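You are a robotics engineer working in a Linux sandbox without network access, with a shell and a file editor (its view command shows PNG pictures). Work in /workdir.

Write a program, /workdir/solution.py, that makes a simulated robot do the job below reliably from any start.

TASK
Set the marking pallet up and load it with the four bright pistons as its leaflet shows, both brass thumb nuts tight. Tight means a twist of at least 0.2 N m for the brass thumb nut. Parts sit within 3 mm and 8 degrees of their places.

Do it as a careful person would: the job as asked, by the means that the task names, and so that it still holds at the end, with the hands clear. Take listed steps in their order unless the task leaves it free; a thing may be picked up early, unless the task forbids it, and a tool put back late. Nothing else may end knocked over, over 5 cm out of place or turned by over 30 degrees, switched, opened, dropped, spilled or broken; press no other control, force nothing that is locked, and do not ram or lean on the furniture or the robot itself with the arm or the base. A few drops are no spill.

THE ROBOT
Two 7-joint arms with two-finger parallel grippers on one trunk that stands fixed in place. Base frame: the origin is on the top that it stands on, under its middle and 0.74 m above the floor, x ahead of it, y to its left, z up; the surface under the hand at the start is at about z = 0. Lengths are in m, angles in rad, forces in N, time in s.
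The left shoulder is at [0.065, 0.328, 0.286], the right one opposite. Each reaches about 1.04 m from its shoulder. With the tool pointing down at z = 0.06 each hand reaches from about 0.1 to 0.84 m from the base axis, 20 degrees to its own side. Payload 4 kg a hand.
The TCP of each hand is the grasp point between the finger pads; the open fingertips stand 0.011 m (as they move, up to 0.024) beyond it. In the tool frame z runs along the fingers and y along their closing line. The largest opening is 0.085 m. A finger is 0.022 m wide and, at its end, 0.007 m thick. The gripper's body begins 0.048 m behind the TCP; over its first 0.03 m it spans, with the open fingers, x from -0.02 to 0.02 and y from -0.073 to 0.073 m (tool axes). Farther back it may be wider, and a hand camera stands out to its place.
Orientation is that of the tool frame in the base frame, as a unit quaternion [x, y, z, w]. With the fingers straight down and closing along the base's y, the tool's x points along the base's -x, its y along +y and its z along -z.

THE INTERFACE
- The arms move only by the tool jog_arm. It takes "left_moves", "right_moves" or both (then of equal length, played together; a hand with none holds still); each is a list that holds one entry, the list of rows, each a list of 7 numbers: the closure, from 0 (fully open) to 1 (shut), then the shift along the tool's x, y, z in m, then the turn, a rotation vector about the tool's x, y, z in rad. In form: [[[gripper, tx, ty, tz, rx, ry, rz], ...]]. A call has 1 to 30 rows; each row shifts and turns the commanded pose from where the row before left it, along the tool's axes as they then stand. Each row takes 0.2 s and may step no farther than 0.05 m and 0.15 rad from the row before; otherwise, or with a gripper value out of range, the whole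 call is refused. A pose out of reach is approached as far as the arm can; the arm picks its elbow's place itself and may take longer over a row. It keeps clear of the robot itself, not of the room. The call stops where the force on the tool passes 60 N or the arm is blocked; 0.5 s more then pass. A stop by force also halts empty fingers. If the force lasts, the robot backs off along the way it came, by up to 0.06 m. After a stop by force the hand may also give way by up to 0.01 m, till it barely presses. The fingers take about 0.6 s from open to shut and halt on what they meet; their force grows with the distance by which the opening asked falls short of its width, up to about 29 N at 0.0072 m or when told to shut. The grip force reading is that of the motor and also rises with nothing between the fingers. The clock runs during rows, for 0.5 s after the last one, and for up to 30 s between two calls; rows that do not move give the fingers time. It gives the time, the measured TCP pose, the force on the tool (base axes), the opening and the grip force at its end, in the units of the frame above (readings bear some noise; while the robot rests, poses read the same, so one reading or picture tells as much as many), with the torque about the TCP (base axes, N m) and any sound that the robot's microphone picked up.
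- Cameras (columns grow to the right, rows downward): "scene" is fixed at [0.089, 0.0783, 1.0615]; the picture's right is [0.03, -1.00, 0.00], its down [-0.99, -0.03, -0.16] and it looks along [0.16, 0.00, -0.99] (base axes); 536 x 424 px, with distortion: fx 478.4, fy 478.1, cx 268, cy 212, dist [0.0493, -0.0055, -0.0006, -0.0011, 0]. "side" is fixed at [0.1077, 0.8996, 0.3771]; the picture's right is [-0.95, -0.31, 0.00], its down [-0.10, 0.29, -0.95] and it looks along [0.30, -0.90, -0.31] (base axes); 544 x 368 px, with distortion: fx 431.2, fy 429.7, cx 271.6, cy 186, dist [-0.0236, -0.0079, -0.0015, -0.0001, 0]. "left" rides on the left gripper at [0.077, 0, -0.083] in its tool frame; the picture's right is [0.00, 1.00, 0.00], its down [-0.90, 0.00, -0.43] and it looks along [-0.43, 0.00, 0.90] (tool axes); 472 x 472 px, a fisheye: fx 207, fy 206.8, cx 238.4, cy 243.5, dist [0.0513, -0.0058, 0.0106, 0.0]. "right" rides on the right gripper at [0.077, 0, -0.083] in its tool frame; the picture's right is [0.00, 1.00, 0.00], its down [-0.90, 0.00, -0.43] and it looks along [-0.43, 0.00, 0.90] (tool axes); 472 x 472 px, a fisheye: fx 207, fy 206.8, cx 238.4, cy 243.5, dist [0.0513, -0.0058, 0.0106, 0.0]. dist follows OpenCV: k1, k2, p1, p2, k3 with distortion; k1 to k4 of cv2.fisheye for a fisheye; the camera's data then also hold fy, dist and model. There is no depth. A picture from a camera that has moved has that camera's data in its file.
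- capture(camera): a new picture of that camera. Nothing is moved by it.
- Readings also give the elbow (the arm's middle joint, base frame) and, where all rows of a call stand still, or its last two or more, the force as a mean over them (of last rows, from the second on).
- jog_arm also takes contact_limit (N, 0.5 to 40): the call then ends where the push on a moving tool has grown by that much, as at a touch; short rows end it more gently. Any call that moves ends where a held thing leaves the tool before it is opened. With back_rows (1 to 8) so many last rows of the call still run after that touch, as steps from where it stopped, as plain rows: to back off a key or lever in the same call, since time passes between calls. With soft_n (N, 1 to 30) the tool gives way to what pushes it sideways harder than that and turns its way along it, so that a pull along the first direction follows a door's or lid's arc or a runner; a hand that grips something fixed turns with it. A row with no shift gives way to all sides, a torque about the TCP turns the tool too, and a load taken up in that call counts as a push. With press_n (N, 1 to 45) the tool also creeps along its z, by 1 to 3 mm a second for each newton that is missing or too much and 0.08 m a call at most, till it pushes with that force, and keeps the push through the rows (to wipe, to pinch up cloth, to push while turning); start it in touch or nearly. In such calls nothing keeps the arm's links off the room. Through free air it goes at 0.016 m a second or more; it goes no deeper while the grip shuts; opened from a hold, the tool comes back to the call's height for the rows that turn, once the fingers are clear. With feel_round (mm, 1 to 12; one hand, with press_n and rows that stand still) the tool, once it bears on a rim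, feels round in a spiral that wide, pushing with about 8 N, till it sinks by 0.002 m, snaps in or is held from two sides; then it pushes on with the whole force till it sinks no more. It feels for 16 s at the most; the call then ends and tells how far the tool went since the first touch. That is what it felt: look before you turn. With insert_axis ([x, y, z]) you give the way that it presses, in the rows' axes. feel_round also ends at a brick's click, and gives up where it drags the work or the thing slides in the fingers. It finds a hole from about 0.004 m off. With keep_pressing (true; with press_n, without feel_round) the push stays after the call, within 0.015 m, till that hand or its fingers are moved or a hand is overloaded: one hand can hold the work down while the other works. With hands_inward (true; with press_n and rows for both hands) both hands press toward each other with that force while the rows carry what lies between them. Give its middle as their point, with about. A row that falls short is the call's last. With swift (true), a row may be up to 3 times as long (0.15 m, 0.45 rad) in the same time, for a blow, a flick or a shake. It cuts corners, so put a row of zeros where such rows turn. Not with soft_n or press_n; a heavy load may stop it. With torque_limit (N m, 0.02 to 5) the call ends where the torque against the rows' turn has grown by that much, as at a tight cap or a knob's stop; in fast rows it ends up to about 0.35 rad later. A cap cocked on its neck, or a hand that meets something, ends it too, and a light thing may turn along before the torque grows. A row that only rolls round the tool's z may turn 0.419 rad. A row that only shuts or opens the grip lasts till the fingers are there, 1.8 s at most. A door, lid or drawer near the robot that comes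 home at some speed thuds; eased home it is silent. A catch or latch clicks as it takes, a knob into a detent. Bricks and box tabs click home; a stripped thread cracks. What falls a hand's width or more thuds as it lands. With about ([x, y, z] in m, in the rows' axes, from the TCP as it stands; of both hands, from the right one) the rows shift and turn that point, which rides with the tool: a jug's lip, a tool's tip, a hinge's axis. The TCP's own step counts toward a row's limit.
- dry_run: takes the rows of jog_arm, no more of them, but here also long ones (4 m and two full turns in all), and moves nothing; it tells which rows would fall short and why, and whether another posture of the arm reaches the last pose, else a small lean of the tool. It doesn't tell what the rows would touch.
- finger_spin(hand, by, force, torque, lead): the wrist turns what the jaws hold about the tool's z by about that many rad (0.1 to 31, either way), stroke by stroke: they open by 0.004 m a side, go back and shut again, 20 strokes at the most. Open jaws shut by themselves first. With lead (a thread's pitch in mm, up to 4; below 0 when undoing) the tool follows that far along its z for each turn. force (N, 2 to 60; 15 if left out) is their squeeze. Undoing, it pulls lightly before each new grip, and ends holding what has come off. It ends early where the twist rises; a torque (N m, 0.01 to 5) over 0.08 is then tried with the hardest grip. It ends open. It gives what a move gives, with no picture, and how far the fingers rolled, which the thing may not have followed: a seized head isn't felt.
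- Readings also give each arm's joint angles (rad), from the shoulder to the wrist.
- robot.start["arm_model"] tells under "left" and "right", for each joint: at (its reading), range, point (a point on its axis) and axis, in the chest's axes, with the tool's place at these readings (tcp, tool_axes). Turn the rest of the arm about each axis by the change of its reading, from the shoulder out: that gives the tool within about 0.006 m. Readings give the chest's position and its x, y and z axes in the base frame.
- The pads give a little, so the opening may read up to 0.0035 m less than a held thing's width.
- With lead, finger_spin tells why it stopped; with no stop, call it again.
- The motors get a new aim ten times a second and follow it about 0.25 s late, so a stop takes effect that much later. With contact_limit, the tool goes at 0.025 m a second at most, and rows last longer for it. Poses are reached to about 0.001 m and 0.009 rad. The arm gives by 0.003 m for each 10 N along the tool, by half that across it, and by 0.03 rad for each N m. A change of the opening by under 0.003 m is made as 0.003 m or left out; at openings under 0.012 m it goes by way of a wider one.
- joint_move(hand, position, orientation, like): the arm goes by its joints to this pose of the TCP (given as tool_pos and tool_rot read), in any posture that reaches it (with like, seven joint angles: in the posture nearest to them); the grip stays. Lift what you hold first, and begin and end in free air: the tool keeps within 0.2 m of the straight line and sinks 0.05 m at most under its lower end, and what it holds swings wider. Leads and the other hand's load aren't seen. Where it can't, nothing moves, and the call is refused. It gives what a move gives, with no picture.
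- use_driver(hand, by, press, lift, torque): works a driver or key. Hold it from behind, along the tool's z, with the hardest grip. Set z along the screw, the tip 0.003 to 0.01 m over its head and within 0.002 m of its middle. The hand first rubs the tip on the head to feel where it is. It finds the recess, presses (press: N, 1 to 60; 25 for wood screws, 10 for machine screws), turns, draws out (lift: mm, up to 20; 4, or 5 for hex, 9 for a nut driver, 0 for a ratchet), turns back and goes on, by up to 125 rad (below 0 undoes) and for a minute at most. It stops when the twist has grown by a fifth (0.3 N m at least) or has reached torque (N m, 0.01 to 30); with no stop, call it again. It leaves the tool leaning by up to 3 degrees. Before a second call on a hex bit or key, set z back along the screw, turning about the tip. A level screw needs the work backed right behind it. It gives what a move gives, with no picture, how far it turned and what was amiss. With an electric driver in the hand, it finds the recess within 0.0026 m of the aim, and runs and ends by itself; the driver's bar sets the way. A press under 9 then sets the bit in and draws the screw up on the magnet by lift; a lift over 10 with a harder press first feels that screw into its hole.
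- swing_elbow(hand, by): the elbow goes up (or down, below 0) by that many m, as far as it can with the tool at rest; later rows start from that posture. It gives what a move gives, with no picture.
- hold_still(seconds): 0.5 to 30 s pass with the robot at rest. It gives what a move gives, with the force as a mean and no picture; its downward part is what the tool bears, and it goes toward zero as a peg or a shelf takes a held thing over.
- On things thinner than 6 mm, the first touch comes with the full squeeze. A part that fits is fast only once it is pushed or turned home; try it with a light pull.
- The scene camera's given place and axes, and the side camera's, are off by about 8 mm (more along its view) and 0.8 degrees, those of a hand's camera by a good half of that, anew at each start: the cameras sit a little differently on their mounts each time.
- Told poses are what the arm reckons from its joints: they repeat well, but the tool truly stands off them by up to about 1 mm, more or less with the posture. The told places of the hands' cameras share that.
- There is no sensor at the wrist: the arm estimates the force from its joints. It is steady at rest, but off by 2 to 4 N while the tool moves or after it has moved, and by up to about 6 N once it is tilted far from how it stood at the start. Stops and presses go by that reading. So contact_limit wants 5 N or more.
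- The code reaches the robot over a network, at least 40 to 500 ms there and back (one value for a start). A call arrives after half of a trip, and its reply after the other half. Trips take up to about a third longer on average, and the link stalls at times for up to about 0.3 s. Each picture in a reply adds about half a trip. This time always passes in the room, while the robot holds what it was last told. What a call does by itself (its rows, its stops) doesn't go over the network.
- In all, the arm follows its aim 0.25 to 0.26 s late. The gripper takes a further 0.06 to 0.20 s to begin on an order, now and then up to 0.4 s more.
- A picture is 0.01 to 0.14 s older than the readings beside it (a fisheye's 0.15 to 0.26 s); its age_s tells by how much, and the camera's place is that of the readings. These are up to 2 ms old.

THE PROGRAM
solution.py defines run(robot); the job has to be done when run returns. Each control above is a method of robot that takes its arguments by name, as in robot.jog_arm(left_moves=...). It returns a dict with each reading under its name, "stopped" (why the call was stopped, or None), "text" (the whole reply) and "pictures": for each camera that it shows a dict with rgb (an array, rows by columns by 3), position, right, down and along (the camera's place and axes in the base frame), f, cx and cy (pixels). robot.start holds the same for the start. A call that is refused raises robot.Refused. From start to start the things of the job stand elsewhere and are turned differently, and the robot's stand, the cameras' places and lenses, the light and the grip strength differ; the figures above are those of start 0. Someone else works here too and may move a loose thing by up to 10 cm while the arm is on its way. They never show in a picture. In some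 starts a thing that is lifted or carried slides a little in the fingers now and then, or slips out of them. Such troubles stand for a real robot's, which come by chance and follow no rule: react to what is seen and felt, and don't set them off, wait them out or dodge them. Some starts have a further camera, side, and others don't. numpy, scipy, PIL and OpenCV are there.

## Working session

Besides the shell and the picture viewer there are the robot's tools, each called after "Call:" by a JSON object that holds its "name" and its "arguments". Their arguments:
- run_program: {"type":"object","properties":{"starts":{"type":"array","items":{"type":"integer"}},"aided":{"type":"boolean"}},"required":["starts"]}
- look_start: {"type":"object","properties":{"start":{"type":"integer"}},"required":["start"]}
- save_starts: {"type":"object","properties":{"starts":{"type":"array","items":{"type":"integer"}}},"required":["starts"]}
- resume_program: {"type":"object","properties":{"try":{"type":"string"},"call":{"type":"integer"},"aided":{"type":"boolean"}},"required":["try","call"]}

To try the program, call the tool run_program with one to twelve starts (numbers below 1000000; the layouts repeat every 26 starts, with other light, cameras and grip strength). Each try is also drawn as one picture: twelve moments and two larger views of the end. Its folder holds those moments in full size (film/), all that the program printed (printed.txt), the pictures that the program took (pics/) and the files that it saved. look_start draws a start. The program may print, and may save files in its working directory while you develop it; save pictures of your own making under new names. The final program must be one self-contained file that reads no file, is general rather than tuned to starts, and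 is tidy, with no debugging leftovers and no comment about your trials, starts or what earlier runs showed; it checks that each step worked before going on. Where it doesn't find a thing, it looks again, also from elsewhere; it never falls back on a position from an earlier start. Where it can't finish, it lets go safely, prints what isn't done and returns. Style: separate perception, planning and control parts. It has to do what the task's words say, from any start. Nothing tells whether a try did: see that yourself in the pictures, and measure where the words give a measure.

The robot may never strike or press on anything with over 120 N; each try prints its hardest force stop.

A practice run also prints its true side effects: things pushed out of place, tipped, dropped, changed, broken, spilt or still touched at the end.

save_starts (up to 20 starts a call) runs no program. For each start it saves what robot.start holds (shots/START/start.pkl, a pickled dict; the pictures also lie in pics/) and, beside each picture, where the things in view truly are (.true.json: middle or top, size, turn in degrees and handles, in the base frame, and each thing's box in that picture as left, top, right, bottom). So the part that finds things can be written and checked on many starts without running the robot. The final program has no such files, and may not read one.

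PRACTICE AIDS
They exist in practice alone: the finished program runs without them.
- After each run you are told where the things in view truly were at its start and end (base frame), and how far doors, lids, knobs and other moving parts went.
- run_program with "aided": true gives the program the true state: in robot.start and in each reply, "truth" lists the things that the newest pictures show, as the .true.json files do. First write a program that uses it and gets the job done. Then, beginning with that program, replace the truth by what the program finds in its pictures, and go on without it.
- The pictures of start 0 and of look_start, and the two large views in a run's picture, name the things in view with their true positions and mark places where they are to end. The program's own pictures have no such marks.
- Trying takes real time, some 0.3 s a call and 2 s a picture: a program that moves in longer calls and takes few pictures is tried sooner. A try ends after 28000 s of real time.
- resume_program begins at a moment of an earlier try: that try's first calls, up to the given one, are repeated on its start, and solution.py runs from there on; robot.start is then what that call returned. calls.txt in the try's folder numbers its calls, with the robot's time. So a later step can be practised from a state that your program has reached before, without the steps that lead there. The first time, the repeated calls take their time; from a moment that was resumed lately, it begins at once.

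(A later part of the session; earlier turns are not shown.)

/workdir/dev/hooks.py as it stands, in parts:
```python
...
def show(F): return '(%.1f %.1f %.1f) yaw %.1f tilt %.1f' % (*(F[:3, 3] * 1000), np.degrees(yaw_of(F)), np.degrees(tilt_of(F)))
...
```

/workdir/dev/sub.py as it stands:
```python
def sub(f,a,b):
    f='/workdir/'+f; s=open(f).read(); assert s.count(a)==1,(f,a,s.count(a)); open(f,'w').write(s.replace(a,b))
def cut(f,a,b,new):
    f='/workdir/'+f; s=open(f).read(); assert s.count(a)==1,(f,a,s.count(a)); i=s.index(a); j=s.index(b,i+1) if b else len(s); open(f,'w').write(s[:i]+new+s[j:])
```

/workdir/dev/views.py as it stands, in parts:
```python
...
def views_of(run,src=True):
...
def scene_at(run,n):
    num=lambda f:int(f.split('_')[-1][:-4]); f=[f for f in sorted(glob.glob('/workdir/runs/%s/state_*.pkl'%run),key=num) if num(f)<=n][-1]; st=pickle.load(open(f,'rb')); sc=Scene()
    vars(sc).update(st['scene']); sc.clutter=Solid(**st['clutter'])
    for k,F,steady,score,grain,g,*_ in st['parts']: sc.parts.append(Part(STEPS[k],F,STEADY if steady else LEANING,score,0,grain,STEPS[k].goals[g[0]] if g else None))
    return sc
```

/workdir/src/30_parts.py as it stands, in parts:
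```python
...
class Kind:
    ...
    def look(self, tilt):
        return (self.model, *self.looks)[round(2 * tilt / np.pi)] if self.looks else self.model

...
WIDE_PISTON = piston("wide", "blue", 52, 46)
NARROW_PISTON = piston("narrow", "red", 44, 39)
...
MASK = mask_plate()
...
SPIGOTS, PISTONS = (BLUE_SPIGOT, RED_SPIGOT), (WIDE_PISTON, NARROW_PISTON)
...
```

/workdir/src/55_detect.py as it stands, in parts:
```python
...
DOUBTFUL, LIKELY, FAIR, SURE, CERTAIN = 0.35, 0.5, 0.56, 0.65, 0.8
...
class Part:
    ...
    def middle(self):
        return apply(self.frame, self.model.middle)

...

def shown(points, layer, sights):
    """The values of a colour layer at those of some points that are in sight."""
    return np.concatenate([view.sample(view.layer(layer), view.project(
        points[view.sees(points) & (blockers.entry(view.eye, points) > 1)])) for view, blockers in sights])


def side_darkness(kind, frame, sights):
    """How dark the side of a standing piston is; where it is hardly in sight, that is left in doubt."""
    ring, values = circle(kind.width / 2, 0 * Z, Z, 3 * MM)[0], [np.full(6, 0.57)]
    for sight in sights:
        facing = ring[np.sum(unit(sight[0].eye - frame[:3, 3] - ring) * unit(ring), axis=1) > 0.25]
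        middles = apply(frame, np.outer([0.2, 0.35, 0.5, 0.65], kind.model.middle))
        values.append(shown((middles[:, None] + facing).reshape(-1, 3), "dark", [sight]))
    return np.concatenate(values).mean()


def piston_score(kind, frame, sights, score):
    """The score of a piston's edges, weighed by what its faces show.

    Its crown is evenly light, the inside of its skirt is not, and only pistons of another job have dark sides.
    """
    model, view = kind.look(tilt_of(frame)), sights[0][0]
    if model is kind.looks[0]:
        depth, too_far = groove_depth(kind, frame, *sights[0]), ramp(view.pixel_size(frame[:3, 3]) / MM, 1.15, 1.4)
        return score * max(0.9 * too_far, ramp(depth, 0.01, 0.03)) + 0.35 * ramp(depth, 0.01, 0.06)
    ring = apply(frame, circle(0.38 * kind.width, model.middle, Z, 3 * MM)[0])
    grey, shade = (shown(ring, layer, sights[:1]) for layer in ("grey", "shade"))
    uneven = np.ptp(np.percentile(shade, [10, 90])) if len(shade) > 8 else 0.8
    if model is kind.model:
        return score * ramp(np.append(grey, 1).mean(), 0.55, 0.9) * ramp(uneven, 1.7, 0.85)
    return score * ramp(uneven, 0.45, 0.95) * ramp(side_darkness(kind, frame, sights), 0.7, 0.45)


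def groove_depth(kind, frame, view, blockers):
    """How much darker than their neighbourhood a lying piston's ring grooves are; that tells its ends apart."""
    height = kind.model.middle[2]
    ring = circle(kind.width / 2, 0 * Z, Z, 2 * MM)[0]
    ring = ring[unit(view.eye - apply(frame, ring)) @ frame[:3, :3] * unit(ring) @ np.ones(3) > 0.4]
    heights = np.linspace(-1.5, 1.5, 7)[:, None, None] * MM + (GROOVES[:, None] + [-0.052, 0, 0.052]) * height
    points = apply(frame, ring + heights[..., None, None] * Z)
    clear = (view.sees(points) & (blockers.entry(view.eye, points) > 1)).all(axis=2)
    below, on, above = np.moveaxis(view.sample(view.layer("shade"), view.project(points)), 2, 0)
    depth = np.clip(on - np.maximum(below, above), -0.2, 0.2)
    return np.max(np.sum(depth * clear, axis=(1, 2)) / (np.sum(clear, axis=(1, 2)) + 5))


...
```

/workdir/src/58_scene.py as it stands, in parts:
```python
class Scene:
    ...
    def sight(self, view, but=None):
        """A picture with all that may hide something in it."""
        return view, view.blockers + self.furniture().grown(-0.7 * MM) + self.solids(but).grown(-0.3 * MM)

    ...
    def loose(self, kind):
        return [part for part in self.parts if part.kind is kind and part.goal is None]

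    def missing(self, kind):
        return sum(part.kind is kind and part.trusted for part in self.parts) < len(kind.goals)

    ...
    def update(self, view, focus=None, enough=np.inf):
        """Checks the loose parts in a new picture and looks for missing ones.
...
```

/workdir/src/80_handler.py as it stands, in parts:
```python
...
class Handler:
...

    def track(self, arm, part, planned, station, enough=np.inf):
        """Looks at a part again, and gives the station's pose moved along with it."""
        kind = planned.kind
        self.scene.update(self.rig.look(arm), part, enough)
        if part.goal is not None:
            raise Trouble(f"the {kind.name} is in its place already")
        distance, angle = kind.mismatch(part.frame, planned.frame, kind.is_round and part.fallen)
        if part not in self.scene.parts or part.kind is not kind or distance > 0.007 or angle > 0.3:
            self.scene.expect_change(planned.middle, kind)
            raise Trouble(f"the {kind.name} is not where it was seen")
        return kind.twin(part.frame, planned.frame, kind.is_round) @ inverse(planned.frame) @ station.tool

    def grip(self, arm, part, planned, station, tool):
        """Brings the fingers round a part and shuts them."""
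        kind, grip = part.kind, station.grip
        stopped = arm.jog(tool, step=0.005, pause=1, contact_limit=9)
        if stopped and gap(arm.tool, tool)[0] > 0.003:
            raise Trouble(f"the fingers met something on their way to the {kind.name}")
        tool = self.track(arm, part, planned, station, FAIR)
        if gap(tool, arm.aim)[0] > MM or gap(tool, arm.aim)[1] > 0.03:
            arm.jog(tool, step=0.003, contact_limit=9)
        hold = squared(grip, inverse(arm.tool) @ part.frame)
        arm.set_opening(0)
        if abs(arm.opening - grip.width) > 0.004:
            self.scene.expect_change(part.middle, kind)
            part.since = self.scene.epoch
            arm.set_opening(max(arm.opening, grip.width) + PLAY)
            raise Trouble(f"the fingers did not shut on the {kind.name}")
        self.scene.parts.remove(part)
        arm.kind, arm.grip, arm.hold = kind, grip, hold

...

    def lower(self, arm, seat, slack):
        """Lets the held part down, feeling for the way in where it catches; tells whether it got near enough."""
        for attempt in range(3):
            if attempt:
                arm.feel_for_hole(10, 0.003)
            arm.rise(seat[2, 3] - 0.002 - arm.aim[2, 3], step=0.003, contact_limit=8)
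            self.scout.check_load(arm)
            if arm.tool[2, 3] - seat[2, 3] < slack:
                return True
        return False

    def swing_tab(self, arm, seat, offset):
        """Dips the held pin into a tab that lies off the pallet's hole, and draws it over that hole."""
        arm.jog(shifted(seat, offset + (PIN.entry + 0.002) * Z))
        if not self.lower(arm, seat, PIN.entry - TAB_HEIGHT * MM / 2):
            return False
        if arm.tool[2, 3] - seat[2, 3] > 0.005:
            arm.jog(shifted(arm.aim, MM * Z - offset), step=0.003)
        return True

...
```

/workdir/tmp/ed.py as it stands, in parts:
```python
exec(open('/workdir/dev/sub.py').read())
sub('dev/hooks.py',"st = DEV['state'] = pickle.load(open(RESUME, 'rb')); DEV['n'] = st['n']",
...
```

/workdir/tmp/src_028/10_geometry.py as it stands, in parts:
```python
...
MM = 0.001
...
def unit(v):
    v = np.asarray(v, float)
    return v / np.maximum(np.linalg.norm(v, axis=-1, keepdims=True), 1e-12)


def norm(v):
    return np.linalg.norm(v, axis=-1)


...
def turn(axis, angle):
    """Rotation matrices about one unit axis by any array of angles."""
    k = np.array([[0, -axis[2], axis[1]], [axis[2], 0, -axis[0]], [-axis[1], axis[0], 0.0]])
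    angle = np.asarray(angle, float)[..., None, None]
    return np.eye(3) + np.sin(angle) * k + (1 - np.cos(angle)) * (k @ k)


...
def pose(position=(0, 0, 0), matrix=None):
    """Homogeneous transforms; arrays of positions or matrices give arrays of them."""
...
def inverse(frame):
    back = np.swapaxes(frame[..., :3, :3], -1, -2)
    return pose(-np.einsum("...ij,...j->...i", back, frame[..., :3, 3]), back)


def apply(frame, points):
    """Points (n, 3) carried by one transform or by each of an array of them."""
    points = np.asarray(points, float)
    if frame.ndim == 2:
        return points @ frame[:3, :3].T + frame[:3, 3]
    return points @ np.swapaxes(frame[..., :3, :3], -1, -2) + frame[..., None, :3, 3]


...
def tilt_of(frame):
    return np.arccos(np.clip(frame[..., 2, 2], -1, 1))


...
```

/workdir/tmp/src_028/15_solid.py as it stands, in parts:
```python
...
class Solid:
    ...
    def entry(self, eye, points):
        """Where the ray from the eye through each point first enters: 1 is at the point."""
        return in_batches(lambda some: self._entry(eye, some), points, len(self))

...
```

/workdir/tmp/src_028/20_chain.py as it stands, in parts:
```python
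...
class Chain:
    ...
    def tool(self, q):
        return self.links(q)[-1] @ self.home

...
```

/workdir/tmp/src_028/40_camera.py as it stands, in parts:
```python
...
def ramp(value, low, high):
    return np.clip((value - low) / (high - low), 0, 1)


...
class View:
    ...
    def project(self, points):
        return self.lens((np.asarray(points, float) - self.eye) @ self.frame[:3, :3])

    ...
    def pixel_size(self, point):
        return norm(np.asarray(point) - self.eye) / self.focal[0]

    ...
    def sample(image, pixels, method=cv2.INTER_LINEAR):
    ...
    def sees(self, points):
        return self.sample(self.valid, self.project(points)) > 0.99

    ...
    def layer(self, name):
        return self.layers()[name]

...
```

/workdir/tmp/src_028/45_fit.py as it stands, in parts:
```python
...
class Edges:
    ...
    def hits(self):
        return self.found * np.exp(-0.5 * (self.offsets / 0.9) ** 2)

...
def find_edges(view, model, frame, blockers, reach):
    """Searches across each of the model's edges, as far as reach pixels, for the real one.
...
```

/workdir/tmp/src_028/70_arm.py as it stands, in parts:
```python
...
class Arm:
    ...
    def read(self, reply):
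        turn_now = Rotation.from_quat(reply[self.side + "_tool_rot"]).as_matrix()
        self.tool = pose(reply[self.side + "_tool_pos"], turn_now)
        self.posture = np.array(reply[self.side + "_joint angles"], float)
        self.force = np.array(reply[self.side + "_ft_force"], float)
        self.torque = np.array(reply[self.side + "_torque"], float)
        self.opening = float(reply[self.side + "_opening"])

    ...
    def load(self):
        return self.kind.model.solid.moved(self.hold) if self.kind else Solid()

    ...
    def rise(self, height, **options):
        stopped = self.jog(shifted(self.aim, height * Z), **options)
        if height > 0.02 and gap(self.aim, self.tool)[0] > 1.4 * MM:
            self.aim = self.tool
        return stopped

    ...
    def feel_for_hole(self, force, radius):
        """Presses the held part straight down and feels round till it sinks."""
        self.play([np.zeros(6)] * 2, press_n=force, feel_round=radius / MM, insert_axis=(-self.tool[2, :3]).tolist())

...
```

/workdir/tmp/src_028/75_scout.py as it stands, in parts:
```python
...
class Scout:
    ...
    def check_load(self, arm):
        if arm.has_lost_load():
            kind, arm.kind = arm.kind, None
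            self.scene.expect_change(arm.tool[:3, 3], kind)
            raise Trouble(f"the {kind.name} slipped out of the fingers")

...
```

View /workdir/tmp/p.png

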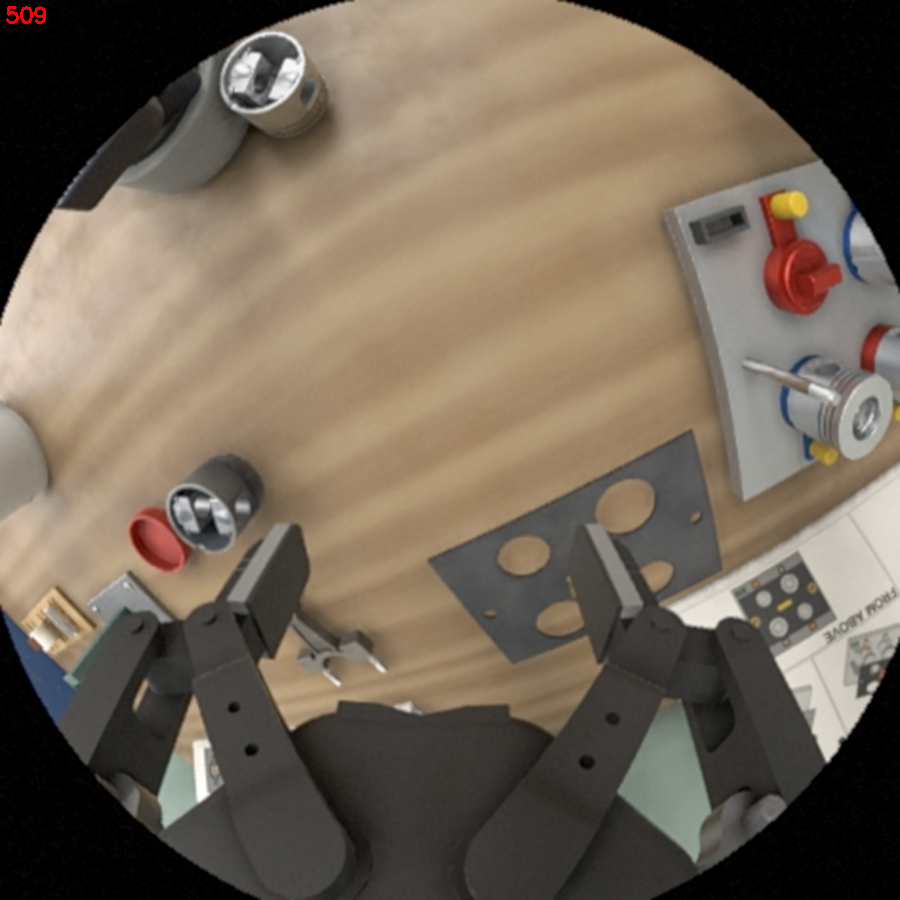

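```bash
cd /workdir; cat tmp/t.py | head -20 | cut -c1-250; echo ----; cat tmp/t1.py | head -20 | cut -c1-250; echo ---; cat tmp/t3.py | head -20 | cut -c1-250
```

```text
exec(open('/workdir/dev/views.py').read())
for name,n0,P in (('028_start34',115,(266,-69)),):
    V=views_of(name); sc=scene_at(name,n0); sc.upset|=set(PISTONS); top=np.array([*P,46])*MM; S=[]
    near=[n for n,v in V.items() if v.pixel_size(top)<1.5e-3 and v.sees(top) and v.blockers.entry(v.eye,top)>1]
    for n in near[::max(1,len(near)//25)]:
        v=V[n]; sc.views.append(v); p=sc.identify(v,unit(top-v.eye),'silver')
        S.append('-' if p is None or norm(p.middle[:2]-top[:2])>.04 else '%d:t%.0f s%.2f g%.1f%s'%(n,np.degrees(tilt_of(p.frame)),p.score,p.grain*1e3,' TRUSTED'*bool(p.trusted)))
    print(name,*S,flush=True)
----
exec(open('dev/lib.py').read())
out={}
for s in range(26):
    t=time.time(); V=start_views(s); T={x['name']:x for x in truth(s)}; P=T['marking pallet']
    sc=Scene(); sc.read_layout(V)
    r=start(s)
    print(s,'pal',show(sc.pallet),'kit',None if sc.kit is None else show(sc.kit),'leaf',[show(l) for l in sc.leaflets],'end %.3f (kit+%.3f)'%(sc.bench_end,sc.bench_end-sc.kit[1,3]),'side',r['pictures'].get('side',{}).get('position'),'scene',r['pictur
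    out[s]=dict(pallet=sc.pallet,kit=sc.kit,leaflets=sc.leaflets,bench_end=sc.bench_end)
pickle.dump(out,open('tmp/layouts.pkl','wb'))
---
exec(open('dev/lib.py').read())
rows=load_obs('tmp/pin4.pkl')[0]
st=pickle.load(open(sorted(glob.glob('runs/020_start4/state_*'))[3],'rb'))
sc=Scene(); vars(sc).update(st['scene'])
def desc(F):
    a=F[:3,2]; return '(%.0f %.0f %.0f) tilt %.0f dir %.0f'%(*(apply(F,PIN.model.middle)*1000),np.degrees(tilt_of(F)),np.degrees(np.arctan2(a[1],a[0])))
for (n,F),v,b in rows:
    v.blockers=b
    if n in (204,207,248):
        c=np.array([.532,.468,.010]) if n<248 else np.array([.536,.468,.007]); ray=unit(c-v.eye)
        print(n,sc.level_under(v,ray)); _,bl=sc.sight(v)
        for tilts in ((0,),PIN.falls):
            frames=np.concatenate([resting_poses(PIN,tilts,v,ray,l) for l in sc.level_under(v,ray)])
            for o,F in best_outlines(PIN,*match_outlines(v,PIN.model,frames,bl,Solid()),10):
                p=sc.refine(Part(PIN,F,STEADY if abs(F[2,2])>.999 else LEANING),v)
                print('  %.2f'%o,desc(F),'->',desc(p.frame),'%.2f'%p.score)
```

```bash
cd /workdir; export OMP_NUM_THREADS=1 OPENBLAS_NUM_THREADS=1; cat > tmp/a.py <<'E'
exec(open('/workdir/dev/views.py').read())
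V=views_of('028_start38'); sc=scene_at('028_start38',509); sc.upset|=set(PISTONS); sc.update(V[509]); print([(p.kind.name,show(p.frame),round(p.score,2)) for p in sc.loose(NARROW_PISTON)])
E
python3 tmp/a.py 2>&1 | tail -1
(python3 dev/pstat.py 029_start52 029_start53 029_start55 029_start59 029_start60 023_start2 023_start5 > /dev/null 2>tmp/e1 &); python3 dev/pstat.py 022_start19 022_start13 022_start4 022_start6 023_start18 023_start25 >/dev/null; sleep 5; cat tmp/e1
```

```text
[('narrow piston', '(44.4 57.3 38.9) yaw 175.8 tilt 180.0', np.float64(0.81))]
```

```bash
cd /workdir; export OMP_NUM_THREADS=1 OPENBLAS_NUM_THREADS=1; python3 dev/pstat.py 028_start38:4,44.4,57.3,507,2000 028_start36:3,196.5,-112.5,352,960 028_start34:3,266,-69,0,400 > /dev/null; python3 - <<'E'
import pickle,glob,numpy as np
R=[r for f in glob.glob('tmp/pstat_*.pkl') for r in pickle.load(open(f,'rb'))]
np.set_printoptions(precision=2,suppress=True,linewidth=200)
for name,sel in (('upright',[r for r in R if not r[2]]),('over38',[r for r in R if r[0].endswith('38')]),('over36',[r for r in R if r[0].endswith('36')]),('foreign',[r for r in R if r[0].endswith('34')])):
  A=np.array([r[3:] for r in sel])
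  if not len(A): continue
  for lo,hi in ((0,1.2),(1.2,1.7),(1.7,2.4)):
    B=A[(A[:,0]>lo)&(A[:,0]<=hi)&(A[:,1]<65)]
    if len(B): print(name,lo,hi,len(B),*['\n    %-7s %s'%(n,np.percentile(v,[0,1,5,50,95,99,100])) for n,v in (('uneven',B[:,2]),('iqr',B[:,3]),('bowl',B[:,4]),('hollow',B[:,5]),('diff',B[:,4]-B[:,5]))])
E
```

```text
upright 0 1.2 361 
    uneven  [0.   0.   0.   0.15 0.53 0.92 1.13] 
    iqr     [0.   0.   0.   0.09 0.37 0.56 0.64] 
    bowl    [0.35 0.61 0.7  0.82 0.89 0.9  0.91] 
    hollow  [0.   0.   0.   0.   0.07 0.13 0.21] 
    diff    [0.14 0.61 0.67 0.8  0.87 0.88 0.89]
upright 1.2 1.7 288 
    uneven  [0.   0.   0.   0.05 0.34 0.52 0.71] 
    iqr     [0.   0.   0.   0.02 0.25 0.4  0.51] 
    bowl    [0.55 0.65 0.72 0.84 0.9  0.92 0.92] 
    hollow  [0.   0.   0.   0.1  0.24 0.28 0.34] 
    diff    [0.38 0.5  0.56 0.75 0.85 0.87 0.89]
upright 1.7 2.4 122 
    uneven  [0.   0.   0.   0.04 0.32 0.52 0.63] 
    iqr     [0.   0.   0.   0.02 0.27 0.43 0.61] 
    bowl    [0.56 0.61 0.67 0.82 0.9  0.91 0.92] 
    hollow  [0.05 0.06 0.11 0.23 0.35 0.4  0.41] 
    diff    [0.3  0.34 0.38 0.58 0.7  0.73 0.75]
over36 0 1.2 24 
    uneven  [0.59 0.6  0.65 1.19 1.53 1.62 1.64] 
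    iqr     [0.38 0.38 0.41 0.72 0.93 1.04 1.07] 
    bowl    [0.22 0.23 0.26 0.41 0.52 0.53 0.54] 
    hollow  [0.49 0.49 0.5  0.74 0.8  0.8  0.81] 
    diff    [-0.47 -0.47 -0.45 -0.33 -0.17 -0.11 -0.1 ]
over36 1.2 1.7 25 
    uneven  [0.86 0.91 1.04 1.4  1.75 1.81 1.83] 
    iqr     [0.5  0.5  0.51 0.68 1.03 1.13 1.16] 
    bowl    [0.31 0.33 0.37 0.54 0.61 0.63 0.63] 
    hollow  [0.65 0.66 0.69 0.76 0.8  0.8  0.81] 
    diff    [-0.43 -0.42 -0.38 -0.23 -0.15 -0.11 -0.1 ]
over36 1.7 2.4 5 
    uneven  [1.22 1.23 1.27 1.49 1.55 1.56 1.56] 
    iqr     [0.87 0.87 0.88 0.95 1.   1.01 1.01] 
    bowl    [0.55 0.55 0.55 0.58 0.59 0.6  0.6 ] 
    hollow  [0.68 0.68 0.68 0.7  0.72 0.73 0.73] 
    diff    [-0.16 -0.16 -0.16 -0.13 -0.11 -0.11 -0.1 ]
foreign 0 1.2 13 
    uneven  [1.18 1.18 1.21 1.57 2.13 2.4  2.46] 
    iqr     [0.78 0.79 0.83 1.02 1.39 1.6  1.66] 
    bowl    [0.36 0.36 0.36 0.4  0.54 0.56 0.57] 
    hollow  [0.46 0.47 0.48 0.65 0.74 0.81 0.82] 
    diff    [-0.3  -0.29 -0.29 -0.23 -0.05 -0.04 -0.04]
foreign 1.2 1.7 3 
    uneven  [1.25 1.26 1.29 1.63 2.7  2.8  2.82] 
    iqr     [0.75 0.75 0.75 0.77 1.08 1.1  1.11] 
    bowl    [0.36 0.36 0.37 0.47 0.49 0.49 0.49] 
    hollow  [0.7  0.7  0.7  0.74 0.77 0.77 0.77] 
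    diff    [-0.41 -0.4  -0.39 -0.25 -0.23 -0.23 -0.23]
foreign 1.7 2.4 3 
    uneven  [1.13 1.13 1.14 1.3  2.32 2.41 2.44] 
    iqr     [0.48 0.49 0.53 0.95 1.53 1.58 1.6 ] 
    bowl    [0.58 0.58 0.59 0.65 0.66 0.66 0.66] 
    hollow  [0.77 0.77 0.77 0.78 0.82 0.82 0.82] 
    diff    [-0.24 -0.24 -0.23 -0.12 -0.12 -0.12 -0.12]
```

```bash
cd /workdir; python3 - <<'E'
exec(open('dev/sub.py').read())
f='src/55_detect.py'
cut(f,'def piston_score(','def groove_depth(','''def piston_score(kind, frame, sights, score):
    """The score of a piston's edges, weighed by what tells its ends apart; only another job's pistons are dark."""
    model = kind.look(tilt_of(frame))
    if model is kind.looks[0]:
        depth = max(groove_depth(kind, frame, *sight) for sight in sights)
        too_far = ramp(sights[0][0].pixel_size(frame[:3, 3]) / MM, 1.15, 1.4)
        return score * max(0.9 * too_far, ramp(depth, 0.01, 0.03)) + 0.35 * ramp(depth, 0.01, 0.06)
    other, flipped = kind.look(np.pi - tilt_of(frame)), frame @ pose(kind.model.middle, turn(X, np.pi))
    lead = max((rim_support(model, frame, *sight) - rim_support(other, flipped, *sight) for sight in sights), key=abs)
    if model is kind.model:
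        return score * ramp(lead, -0.05, 0.3)
    return score * ramp(lead, -0.1, 0.1) * ramp(side_darkness(kind, frame, sights), 0.7, 0.45)


def rim_support(model, frame, view, blockers):
    """How plainly the upper end of a standing piston shows the rim of its bowl, or of its hollow skirt."""
    edges = find_edges(view, model, frame, blockers, 1.5)
    on_rim = norm(edges.points - apply(frame, model.middle)) < 0.95 * model.blob_radius
    on_rim &= np.abs(apply(inverse(frame), edges.points)[:, 2] - model.middle[2]) < MM
    return edges.hits()[on_rim].sum() / (on_rim.sum() + 3)


''')
cut(f,'def shown(','def side_darkness(','')
sub(f,'''    for sight in sights:
        facing = ring[np.sum(unit(sight[0].eye - frame[:3, 3] - ring) * unit(ring), axis=1) > 0.25]
        middles = apply(frame, np.outer([0.2, 0.35, 0.5, 0.65], kind.model.middle))
        values.append(shown((middles[:, None] + facing).reshape(-1, 3), "dark", [sight]))
''','''    middles = apply(frame, np.outer([0.2, 0.35, 0.5, 0.65], kind.model.middle))
    for view, blockers in sights:
        facing = ring[np.sum(unit(view.eye - frame[:3, 3] - ring) * unit(ring), axis=1) > 0.25]
        points = (middles[:, None] + facing).reshape(-1, 3)
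        points = points[view.sees(points) & (blockers.entry(view.eye, points) > 1)]
        values.append(view.sample(view.layer("dark"), view.project(points)))
''')
f='src/80_handler.py'
cut(f,'    def track(','        if part.goal is not None:','''    def track(self, arm, part, planned, station, at_hand=False):
        """Looks at a part again, and gives the station's pose moved along with it.

        Between the fingers it can be hard to make out; unless it shows elsewhere, they are left to feel for it.
        """
        kind = planned.kind
        self.scene.update(self.rig.look(arm), part, FAIR if at_hand else np.inf)
        if at_hand and part not in self.scene.parts and self.scene.missing(kind):
            self.scene.parts.append(part)
''')
sub(f,'tool = self.track(arm, part, planned, station, FAIR)','tool = self.track(arm, part, planned, station, at_hand=True)')
cut(f,'    def lower(','    def swing_tab(','''    def lower(self, arm, seat, slack):
        """Lets the held part down, feeling for the way in where it catches; tells whether it got near enough.

        The mask plate can catch on the studs' shoulders just over its place, so less slack lets it off at first.
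        """
        for attempt in range(3):
            if attempt:
                arm.feel_for_hole(10, 0.003)
            arm.rise(seat[2, 3] - 0.002 - arm.aim[2, 3], step=0.003, contact_limit=8)
            self.scout.check_load(arm)
            if arm.tool[2, 3] - seat[2, 3] < (0.0015 if arm.kind is MASK and attempt < 2 else slack):
                return True
        return False

''')
E
cat > tmp/a.py <<'E'
exec(open('/workdir/dev/views.py').read())
def rechk(run,n0,ns,kind,upset=False):
    with contextlib.redirect_stdout(io.StringIO()): V=views_of(run)
    sc=scene_at(run,n0); sc.views=[v for n,v in V.items() if n0-(0 if upset else 300)<n<ns[0]]
    if upset: sc.upset|=set(PISTONS)
    for n in ns:
        L=sc.loose(kind); p=min(L,key=lambda p:norm(p.middle-V[n].tool[:3,3])) if L else None
        with contextlib.redirect_stdout(io.StringIO()): sc.update(V[n],p)
        print(run,n,[(show(p.frame),round(p.score,2)) for p in sc.loose(kind)])
rechk('029_start59',244,[247],WIDE_PISTON)
rechk('029_start59',274,[283,286],WIDE_PISTON,1)
rechk('029_start60',300,[303,307,310],NARROW_PISTON,1)
rechk('028_start38',506,[509],NARROW_PISTON,1)
rechk('028_start36',351,[354,357,360,364,367,370],WIDE_PISTON,1)
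E
export OMP_NUM_THREADS=1 OPENBLAS_NUM_THREADS=1; (python3 tmp/t.py > tmp/o2 2>&1 &); python3 tmp/a.py; cat tmp/o2 | tail -1
```

```text
Traceback (most recent call last):
  File "/workdir/tmp/a.py", line 10, in <module>
    rechk('029_start59',244,[247],WIDE_PISTON)
                                  ^^^^^^^^^^^
NameError: name 'WIDE_PISTON' is not defined
```

```bash
cd /workdir && ls && cat tmp/a.py && cat dev/views.py && wc -l src/*
```

```text
build.py
dev
pics
runs
shots
solution.py
src
start0
tmp
tools_truth.py
exec(open('/workdir/dev/views.py').read())
def rechk(run,n0,ns,kind,upset=False):
    with contextlib.redirect_stdout(io.StringIO()): V=views_of(run)
    sc=scene_at(run,n0); sc.views=[v for n,v in V.items() if n0-(0 if upset else 300)<n<ns[0]]
    if upset: sc.upset|=set(PISTONS)
    for n in ns:
        L=sc.loose(kind); p=min(L,key=lambda p:norm(p.middle-V[n].tool[:3,3])) if L else None
        with contextlib.redirect_stdout(io.StringIO()): sc.update(V[n],p)
        print(run,n,[(show(p.frame),round(p.score,2)) for p in sc.loose(kind)])
rechk('029_start59',244,[247],WIDE_PISTON)
rechk('029_start59',274,[283,286],WIDE_PISTON,1)
rechk('029_start60',300,[303,307,310],NARROW_PISTON,1)
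rechk('028_start38',506,[509],NARROW_PISTON,1)
rechk('028_start36',351,[354,357,360,364,367,370],WIDE_PISTON,1)
"""views_of(run) -> {call: View} with the calibrated mounts and robot blockers, without replaying"""
exec(open('/workdir/dev/replay.py').read())
import re
def views_of(run,src=True):
    d='/workdir/runs/'+run; log=load_log(d)
    if 'View' not in globals(): load_code(d,src)
    sts=sorted(glob.glob(d+'/state_*.pkl'),key=lambda f:int(f.split('_')[-1][:-4])); st=pickle.load(open(sts[-1],'rb'))
    off=int(re.search(r'#(\d+)',open(d+'/printed.txt').read()).group(1))-1
    class R: start={**st['start'],**log[0][2]}
    rig=Rig(R); out={}
    for n,(name,kw,r) in enumerate(log):
        if isinstance(r,str) or n==0: continue
        if name!='capture':
            for a in rig.arms: a.read(r)
            continue
        (cam,p),=decode(r)['pictures'].items()
        if cam not in st['arms'] or st['arms'][cam]['mount'] is None: continue
        v=rig.view(p); v.frame=v.told@st['arms'][cam]['mount']; v.trust=1; a=[a for a in rig.arms if a.side==cam][0]; v.tool=a.tool; v.opening=a.opening; out[n+off]=v
    return out
def scene_at(run,n):
    num=lambda f:int(f.split('_')[-1][:-4]); f=[f for f in sorted(glob.glob('/workdir/runs/%s/state_*.pkl'%run),key=num) if num(f)<=n][-1]; st=pickle.load(open(f,'rb')); sc=Scene()
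    vars(sc).update(st['scene']); sc.clutter=Solid(**st['clutter'])
    for k,F,steady,score,grain,g,*_ in st['parts']: sc.parts.append(Part(STEPS[k],F,STEADY if steady else LEANING,score,0,grain,STEPS[k].goals[g[0]] if g else None))
    return sc
    18 src/00_head.py
   101 src/10_geometry.py
   160 src/15_solid.py
    95 src/20_chain.py
    47 src/25_hand.py
   211 src/30_parts.py
   138 src/40_camera.py
   136 src/45_fit.py
    14 src/47_calibrate.py
   121 src/50_layout.py
   193 src/55_detect.py
    60 src/56_ground.py
   404 src/58_scene.py
   128 src/60_space.py
   324 src/65_planner.py
   152 src/70_arm.py
   163 src/75_scout.py
   313 src/80_handler.py
    79 src/90_job.py
  2857 total
```

```bash
cd /workdir && cat src/55_detect.py
```

```text
# ======================================================================================
# Perception: the loose parts
# ======================================================================================

SEATED, STEADY, LEANING = (0.6, 0.6, 0.4, 0.3, 0.3, 3), (6, 6, 0.6, 0.7, 0.7, 10), (6, 6, 6, 9, 9, 9)
DOUBTFUL, LIKELY, FAIR, SURE, CERTAIN = 0.35, 0.5, 0.56, 0.65, 0.8
STAMP, SLACK, FALLEN = 30, 7, 0.7


@dataclass(eq=False)
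class Part:
    """A part as last seen.

    since is the first picture that can show it lying like this, grain the size of a pixel on it,
    edges how many of them were in sight, and bore how plainly a piston's pin bore was seen.
    """

    kind: Kind
    frame: np.ndarray
    spread: tuple
    score: float = 0.0
    since: int = 0
    grain: float = 1.0
    goal: np.ndarray = None
    edges: float = 0.0
    bore: float = 0.0

    @property
    def model(self):
        return self.kind.look(tilt_of(self.frame))

    @property
    def middle(self):
        return apply(self.frame, self.model.middle)

    @property
    def fallen(self):
        return tilt_of(self.frame) > FALLEN

    @property
    def trusted(self):
        """A fallen part has so many ways to match that it counts only when seen from near."""
        return (self.goal is not None or self.score > SURE and self.grain < 1.2 * MM
                or self.score > CERTAIN and not self.fallen)

    @property
    def solid(self):
        return self.kind.model.solid.moved(self.frame)


def resting_turns(kind, tilts):
    """The ways in which a kind can lie at the given tilts, as far as its outline tells them apart."""
    yaws = np.radians(np.arange(0, 360, 15))
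    rolls = [0.0] if kind.is_round else np.radians(np.arange(0, 360 / kind.symmetry, 45))
    turns = []
    for tilt in tilts:
        if tilt % 180:
            turns += [turn(Z, yaws) @ turn(X, math.radians(tilt)) @ turn(Z, roll) for roll in rolls]
        else:
            own = yaws[:1] if kind.is_round else yaws[:len(yaws) // kind.symmetry]
            turns.append(turn(Z, own) @ turn(X, math.radians(tilt)))
    return np.concatenate(turns)


def resting_poses(model, turns, view, ray, level):
    """Poses in which a model, turned in the given ways, rests on a level with its coloured middle on a ray."""
    heights = level - (turns[:, 2] @ model.hull.T).min(axis=1)
    in_hole = (turns[:, 2, 2] > 0.999) & (heights > level + MM) & (level > 0)
    turns = np.concatenate([turns, turns[in_hole]])
    heights = np.concatenate([heights, np.full(in_hole.sum(), level)])
    middles = turns @ model.middle
    points = view.eye + ray * ((heights + middles[:, 2] - view.eye[2]) / ray[2])[:, None]
    return pose(points - middles, turns)


def match_outlines(view, model, frames, blockers, lookalikes):
    """Slides the outline of each pose over the model's colour; gives scores and shifted poses."""
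    middles = apply(frames, [model.middle])[:, 0]
    along, reach = unit(middles[0] - view.eye), np.median(norm(middles - view.eye))
    across = swing(-Z, along)[:, :2].T
    cell = model.blob_radius / (STAMP / 2 - 3.5)
    steps = (np.arange(STAMP + 2 * SLACK) - (STAMP - 1) / 2 - SLACK) * cell
    cells = view.eye + reach * along + steps[:, None, None] * across[1] + steps[:, None] * across[0]
    known = view.sees(cells) & (blockers.entry(view.eye, cells) > 1)
    known &= np.isinf(lookalikes.entry(view.eye, cells))
    member = view.sample(view.layer(model.colour), view.project(cells)) * known
    rays = apply(frames, model.blob.hull().reshape(-1, 3)) - view.eye
    corners = (rays @ across.T) * (reach / cell / (rays @ along))[..., None] + (STAMP - 1) / 2
    stamps = np.zeros((len(frames), 2, STAMP, STAMP), np.uint8)
    for (inside, band), pieces in zip(stamps, np.round(corners * 16).astype(np.int32).reshape(len(frames), -1, 32, 2)):
        for points in pieces:
            middle = points.mean(axis=0)
            points = points - 7 * unit(points - middle)
            cv2.fillConvexPoly(inside, cv2.convexHull(points.astype(np.int32)), 1, cv2.LINE_8, 4)
        band[:] = cv2.dilate(inside, np.ones((5, 5), np.uint8)) - inside
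    stamps = stamps.reshape(-1, STAMP * STAMP).astype(np.float32)
    windows = np.lib.stride_tricks.sliding_window_view(np.float32([member, known]), (STAMP, STAMP), (1, 2))
    coloured, seen = np.moveaxis((stamps @ windows.reshape(-1, STAMP * STAMP).T).reshape(len(stamps), 2, -1), 1, 0)
    share = coloured / np.maximum(seen, 0.75 * stamps.sum(axis=1)[:, None] + 1)
    scores = share[0::2] - share[1::2]
    rows, columns = np.divmod(scores.argmax(axis=1), 2 * SLACK + 1)
    rays = along * reach + cell * np.stack([columns - SLACK, rows - SLACK], axis=-1) @ across
    found = view.eye + rays * ((middles[:, 2] - view.eye[2]) / rays[:, 2])[:, None]
    return scores.max(axis=1), shifted(frames, found - middles)


def best_outlines(kind, scores, frames, count):
    """The best matching poses that differ from each other."""
    chosen = []
    for i in np.argsort(-scores)[:60]:
        if len(chosen) == count or scores[i] < max(0.35, scores.max() - 0.2):
            break
        turns = [kind.mismatch(frames[i], other, kind.is_round)[1] for _, other in chosen]
        heights = [abs(frames[i, 2, 3] - other[2, 3]) for _, other in chosen]
        if all(angle > 0.35 or height > 8 * MM for angle, height in zip(turns, heights)):
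            chosen.append((scores[i], frames[i]))
    return chosen


def side_darkness(kind, frame, sights):
    """How dark the side of a standing piston is; where it is hardly in sight, that is left in doubt."""
    ring, values = circle(kind.width / 2, 0 * Z, Z, 3 * MM)[0], [np.full(6, 0.57)]
    middles = apply(frame, np.outer([0.2, 0.35, 0.5, 0.65], kind.model.middle))
    for view, blockers in sights:
        facing = ring[np.sum(unit(view.eye - frame[:3, 3] - ring) * unit(ring), axis=1) > 0.25]
        points = (middles[:, None] + facing).reshape(-1, 3)
        points = points[view.sees(points) & (blockers.entry(view.eye, points) > 1)]
        values.append(view.sample(view.layer("dark"), view.project(points)))
    return np.concatenate(values).mean()


def piston_score(kind, frame, sights, score):
    """The score of a piston's edges, weighed by what tells its ends apart; only another job's pistons are dark."""
    model = kind.look(tilt_of(frame))
    if model is kind.looks[0]:
        depth = max(groove_depth(kind, frame, *sight) for sight in sights)
        too_far = ramp(sights[0][0].pixel_size(frame[:3, 3]) / MM, 1.15, 1.4)
        return score * max(0.9 * too_far, ramp(depth, 0.01, 0.03)) + 0.35 * ramp(depth, 0.01, 0.06)
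    other, flipped = kind.look(np.pi - tilt_of(frame)), frame @ pose(kind.model.middle, turn(X, np.pi))
    lead = max((rim_support(model, frame, *sight) - rim_support(other, flipped, *sight) for sight in sights), key=abs)
    if model is kind.model:
        return score * ramp(lead, -0.05, 0.3)
    return score * ramp(lead, -0.1, 0.1) * ramp(side_darkness(kind, frame, sights), 0.7, 0.45)


def rim_support(model, frame, view, blockers):
    """How plainly the upper end of a standing piston shows the rim of its bowl, or of its hollow skirt."""
    edges = find_edges(view, model, frame, blockers, 1.5)
    on_rim = norm(edges.points - apply(frame, model.middle)) < 0.95 * model.blob_radius
    on_rim &= np.abs(apply(inverse(frame), edges.points)[:, 2] - model.middle[2]) < MM
    return edges.hits()[on_rim].sum() / (on_rim.sum() + 3)


def groove_depth(kind, frame, view, blockers):
    """How much darker than their neighbourhood a lying piston's ring grooves are; that tells its ends apart."""
    height = kind.model.middle[2]
    ring = circle(kind.width / 2, 0 * Z, Z, 2 * MM)[0]
    ring = ring[unit(view.eye - apply(frame, ring)) @ frame[:3, :3] * unit(ring) @ np.ones(3) > 0.4]
    heights = np.linspace(-1.5, 1.5, 7)[:, None, None] * MM + (GROOVES[:, None] + [-0.052, 0, 0.052]) * height
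    points = apply(frame, ring + heights[..., None, None] * Z)
    clear = (view.sees(points) & (blockers.entry(view.eye, points) > 1)).all(axis=2)
    below, on, above = np.moveaxis(view.sample(view.layer("shade"), view.project(points)), 2, 0)
    depth = np.clip(on - np.maximum(below, above), -0.2, 0.2)
    return np.max(np.sum(depth * clear, axis=(1, 2)) / (np.sum(clear, axis=(1, 2)) + 5))


def bore_angle(kind, frame, sights):
    """The turn about a piston's axis that lays its pin bore on the darkest spot of its side."""
    mark = kind.model.marks[-1]
    centre = mark.points.mean(axis=0)
    rim = (mark.points - centre)[np.abs(mark.points - centre)[:, 2] < 4 * MM]
    inside, beside = centre + np.vstack([0.6 * rim, 0.25 * rim]), centre + rim * [1.45, 1, 1]
    angles = np.radians(np.arange(0, 360, 2.0))
    turned_frames = frame @ pose(matrix=turn(Z, angles))
    evidence = np.zeros(len(angles))
    for view, blockers in sights:
        points = [apply(turned_frames, p) for p in (inside, beside)]
        dark, light = (view.sample(view.layer("shade"), view.project(p)).mean(axis=1) for p in points)
        middles = points[0].mean(axis=1)
        facing = np.sum(unit(view.eye - middles) * turned_frames[:, :3, 1], axis=1)
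        clear = (view.sees(points[1]) & (blockers.entry(view.eye, points[1]) > 1)).all(axis=1)
        size = np.clip(facing * 5 * MM / view.pixel_size(middles) - 0.5, 0, 3)
        evidence += clear * size * (np.minimum(dark - light, 1.2) - 0.25)
    evidence = ndimage.gaussian_filter1d(evidence.reshape(2, -1).sum(axis=0), 1.5, mode="wrap")
    return wrap(angles[np.argmax(evidence)], np.pi), evidence.max()


def label_contrast(frame, view):
    """How much lighter the key's visible face is at its top, where the lettering is, than at its foot."""
    side = math.copysign(3, (view.eye - frame[:3, 3]) @ frame[:3, 1])
    halves = [np.stack(np.meshgrid(np.arange(-8, 9), side, np.arange(low, low + 13)), axis=-1) for low in (4, 23)]
    foot, top = (view.sample(view.layer("shade"), view.project(apply(frame, h * MM))).mean() for h in halves)
    return foot - top
```

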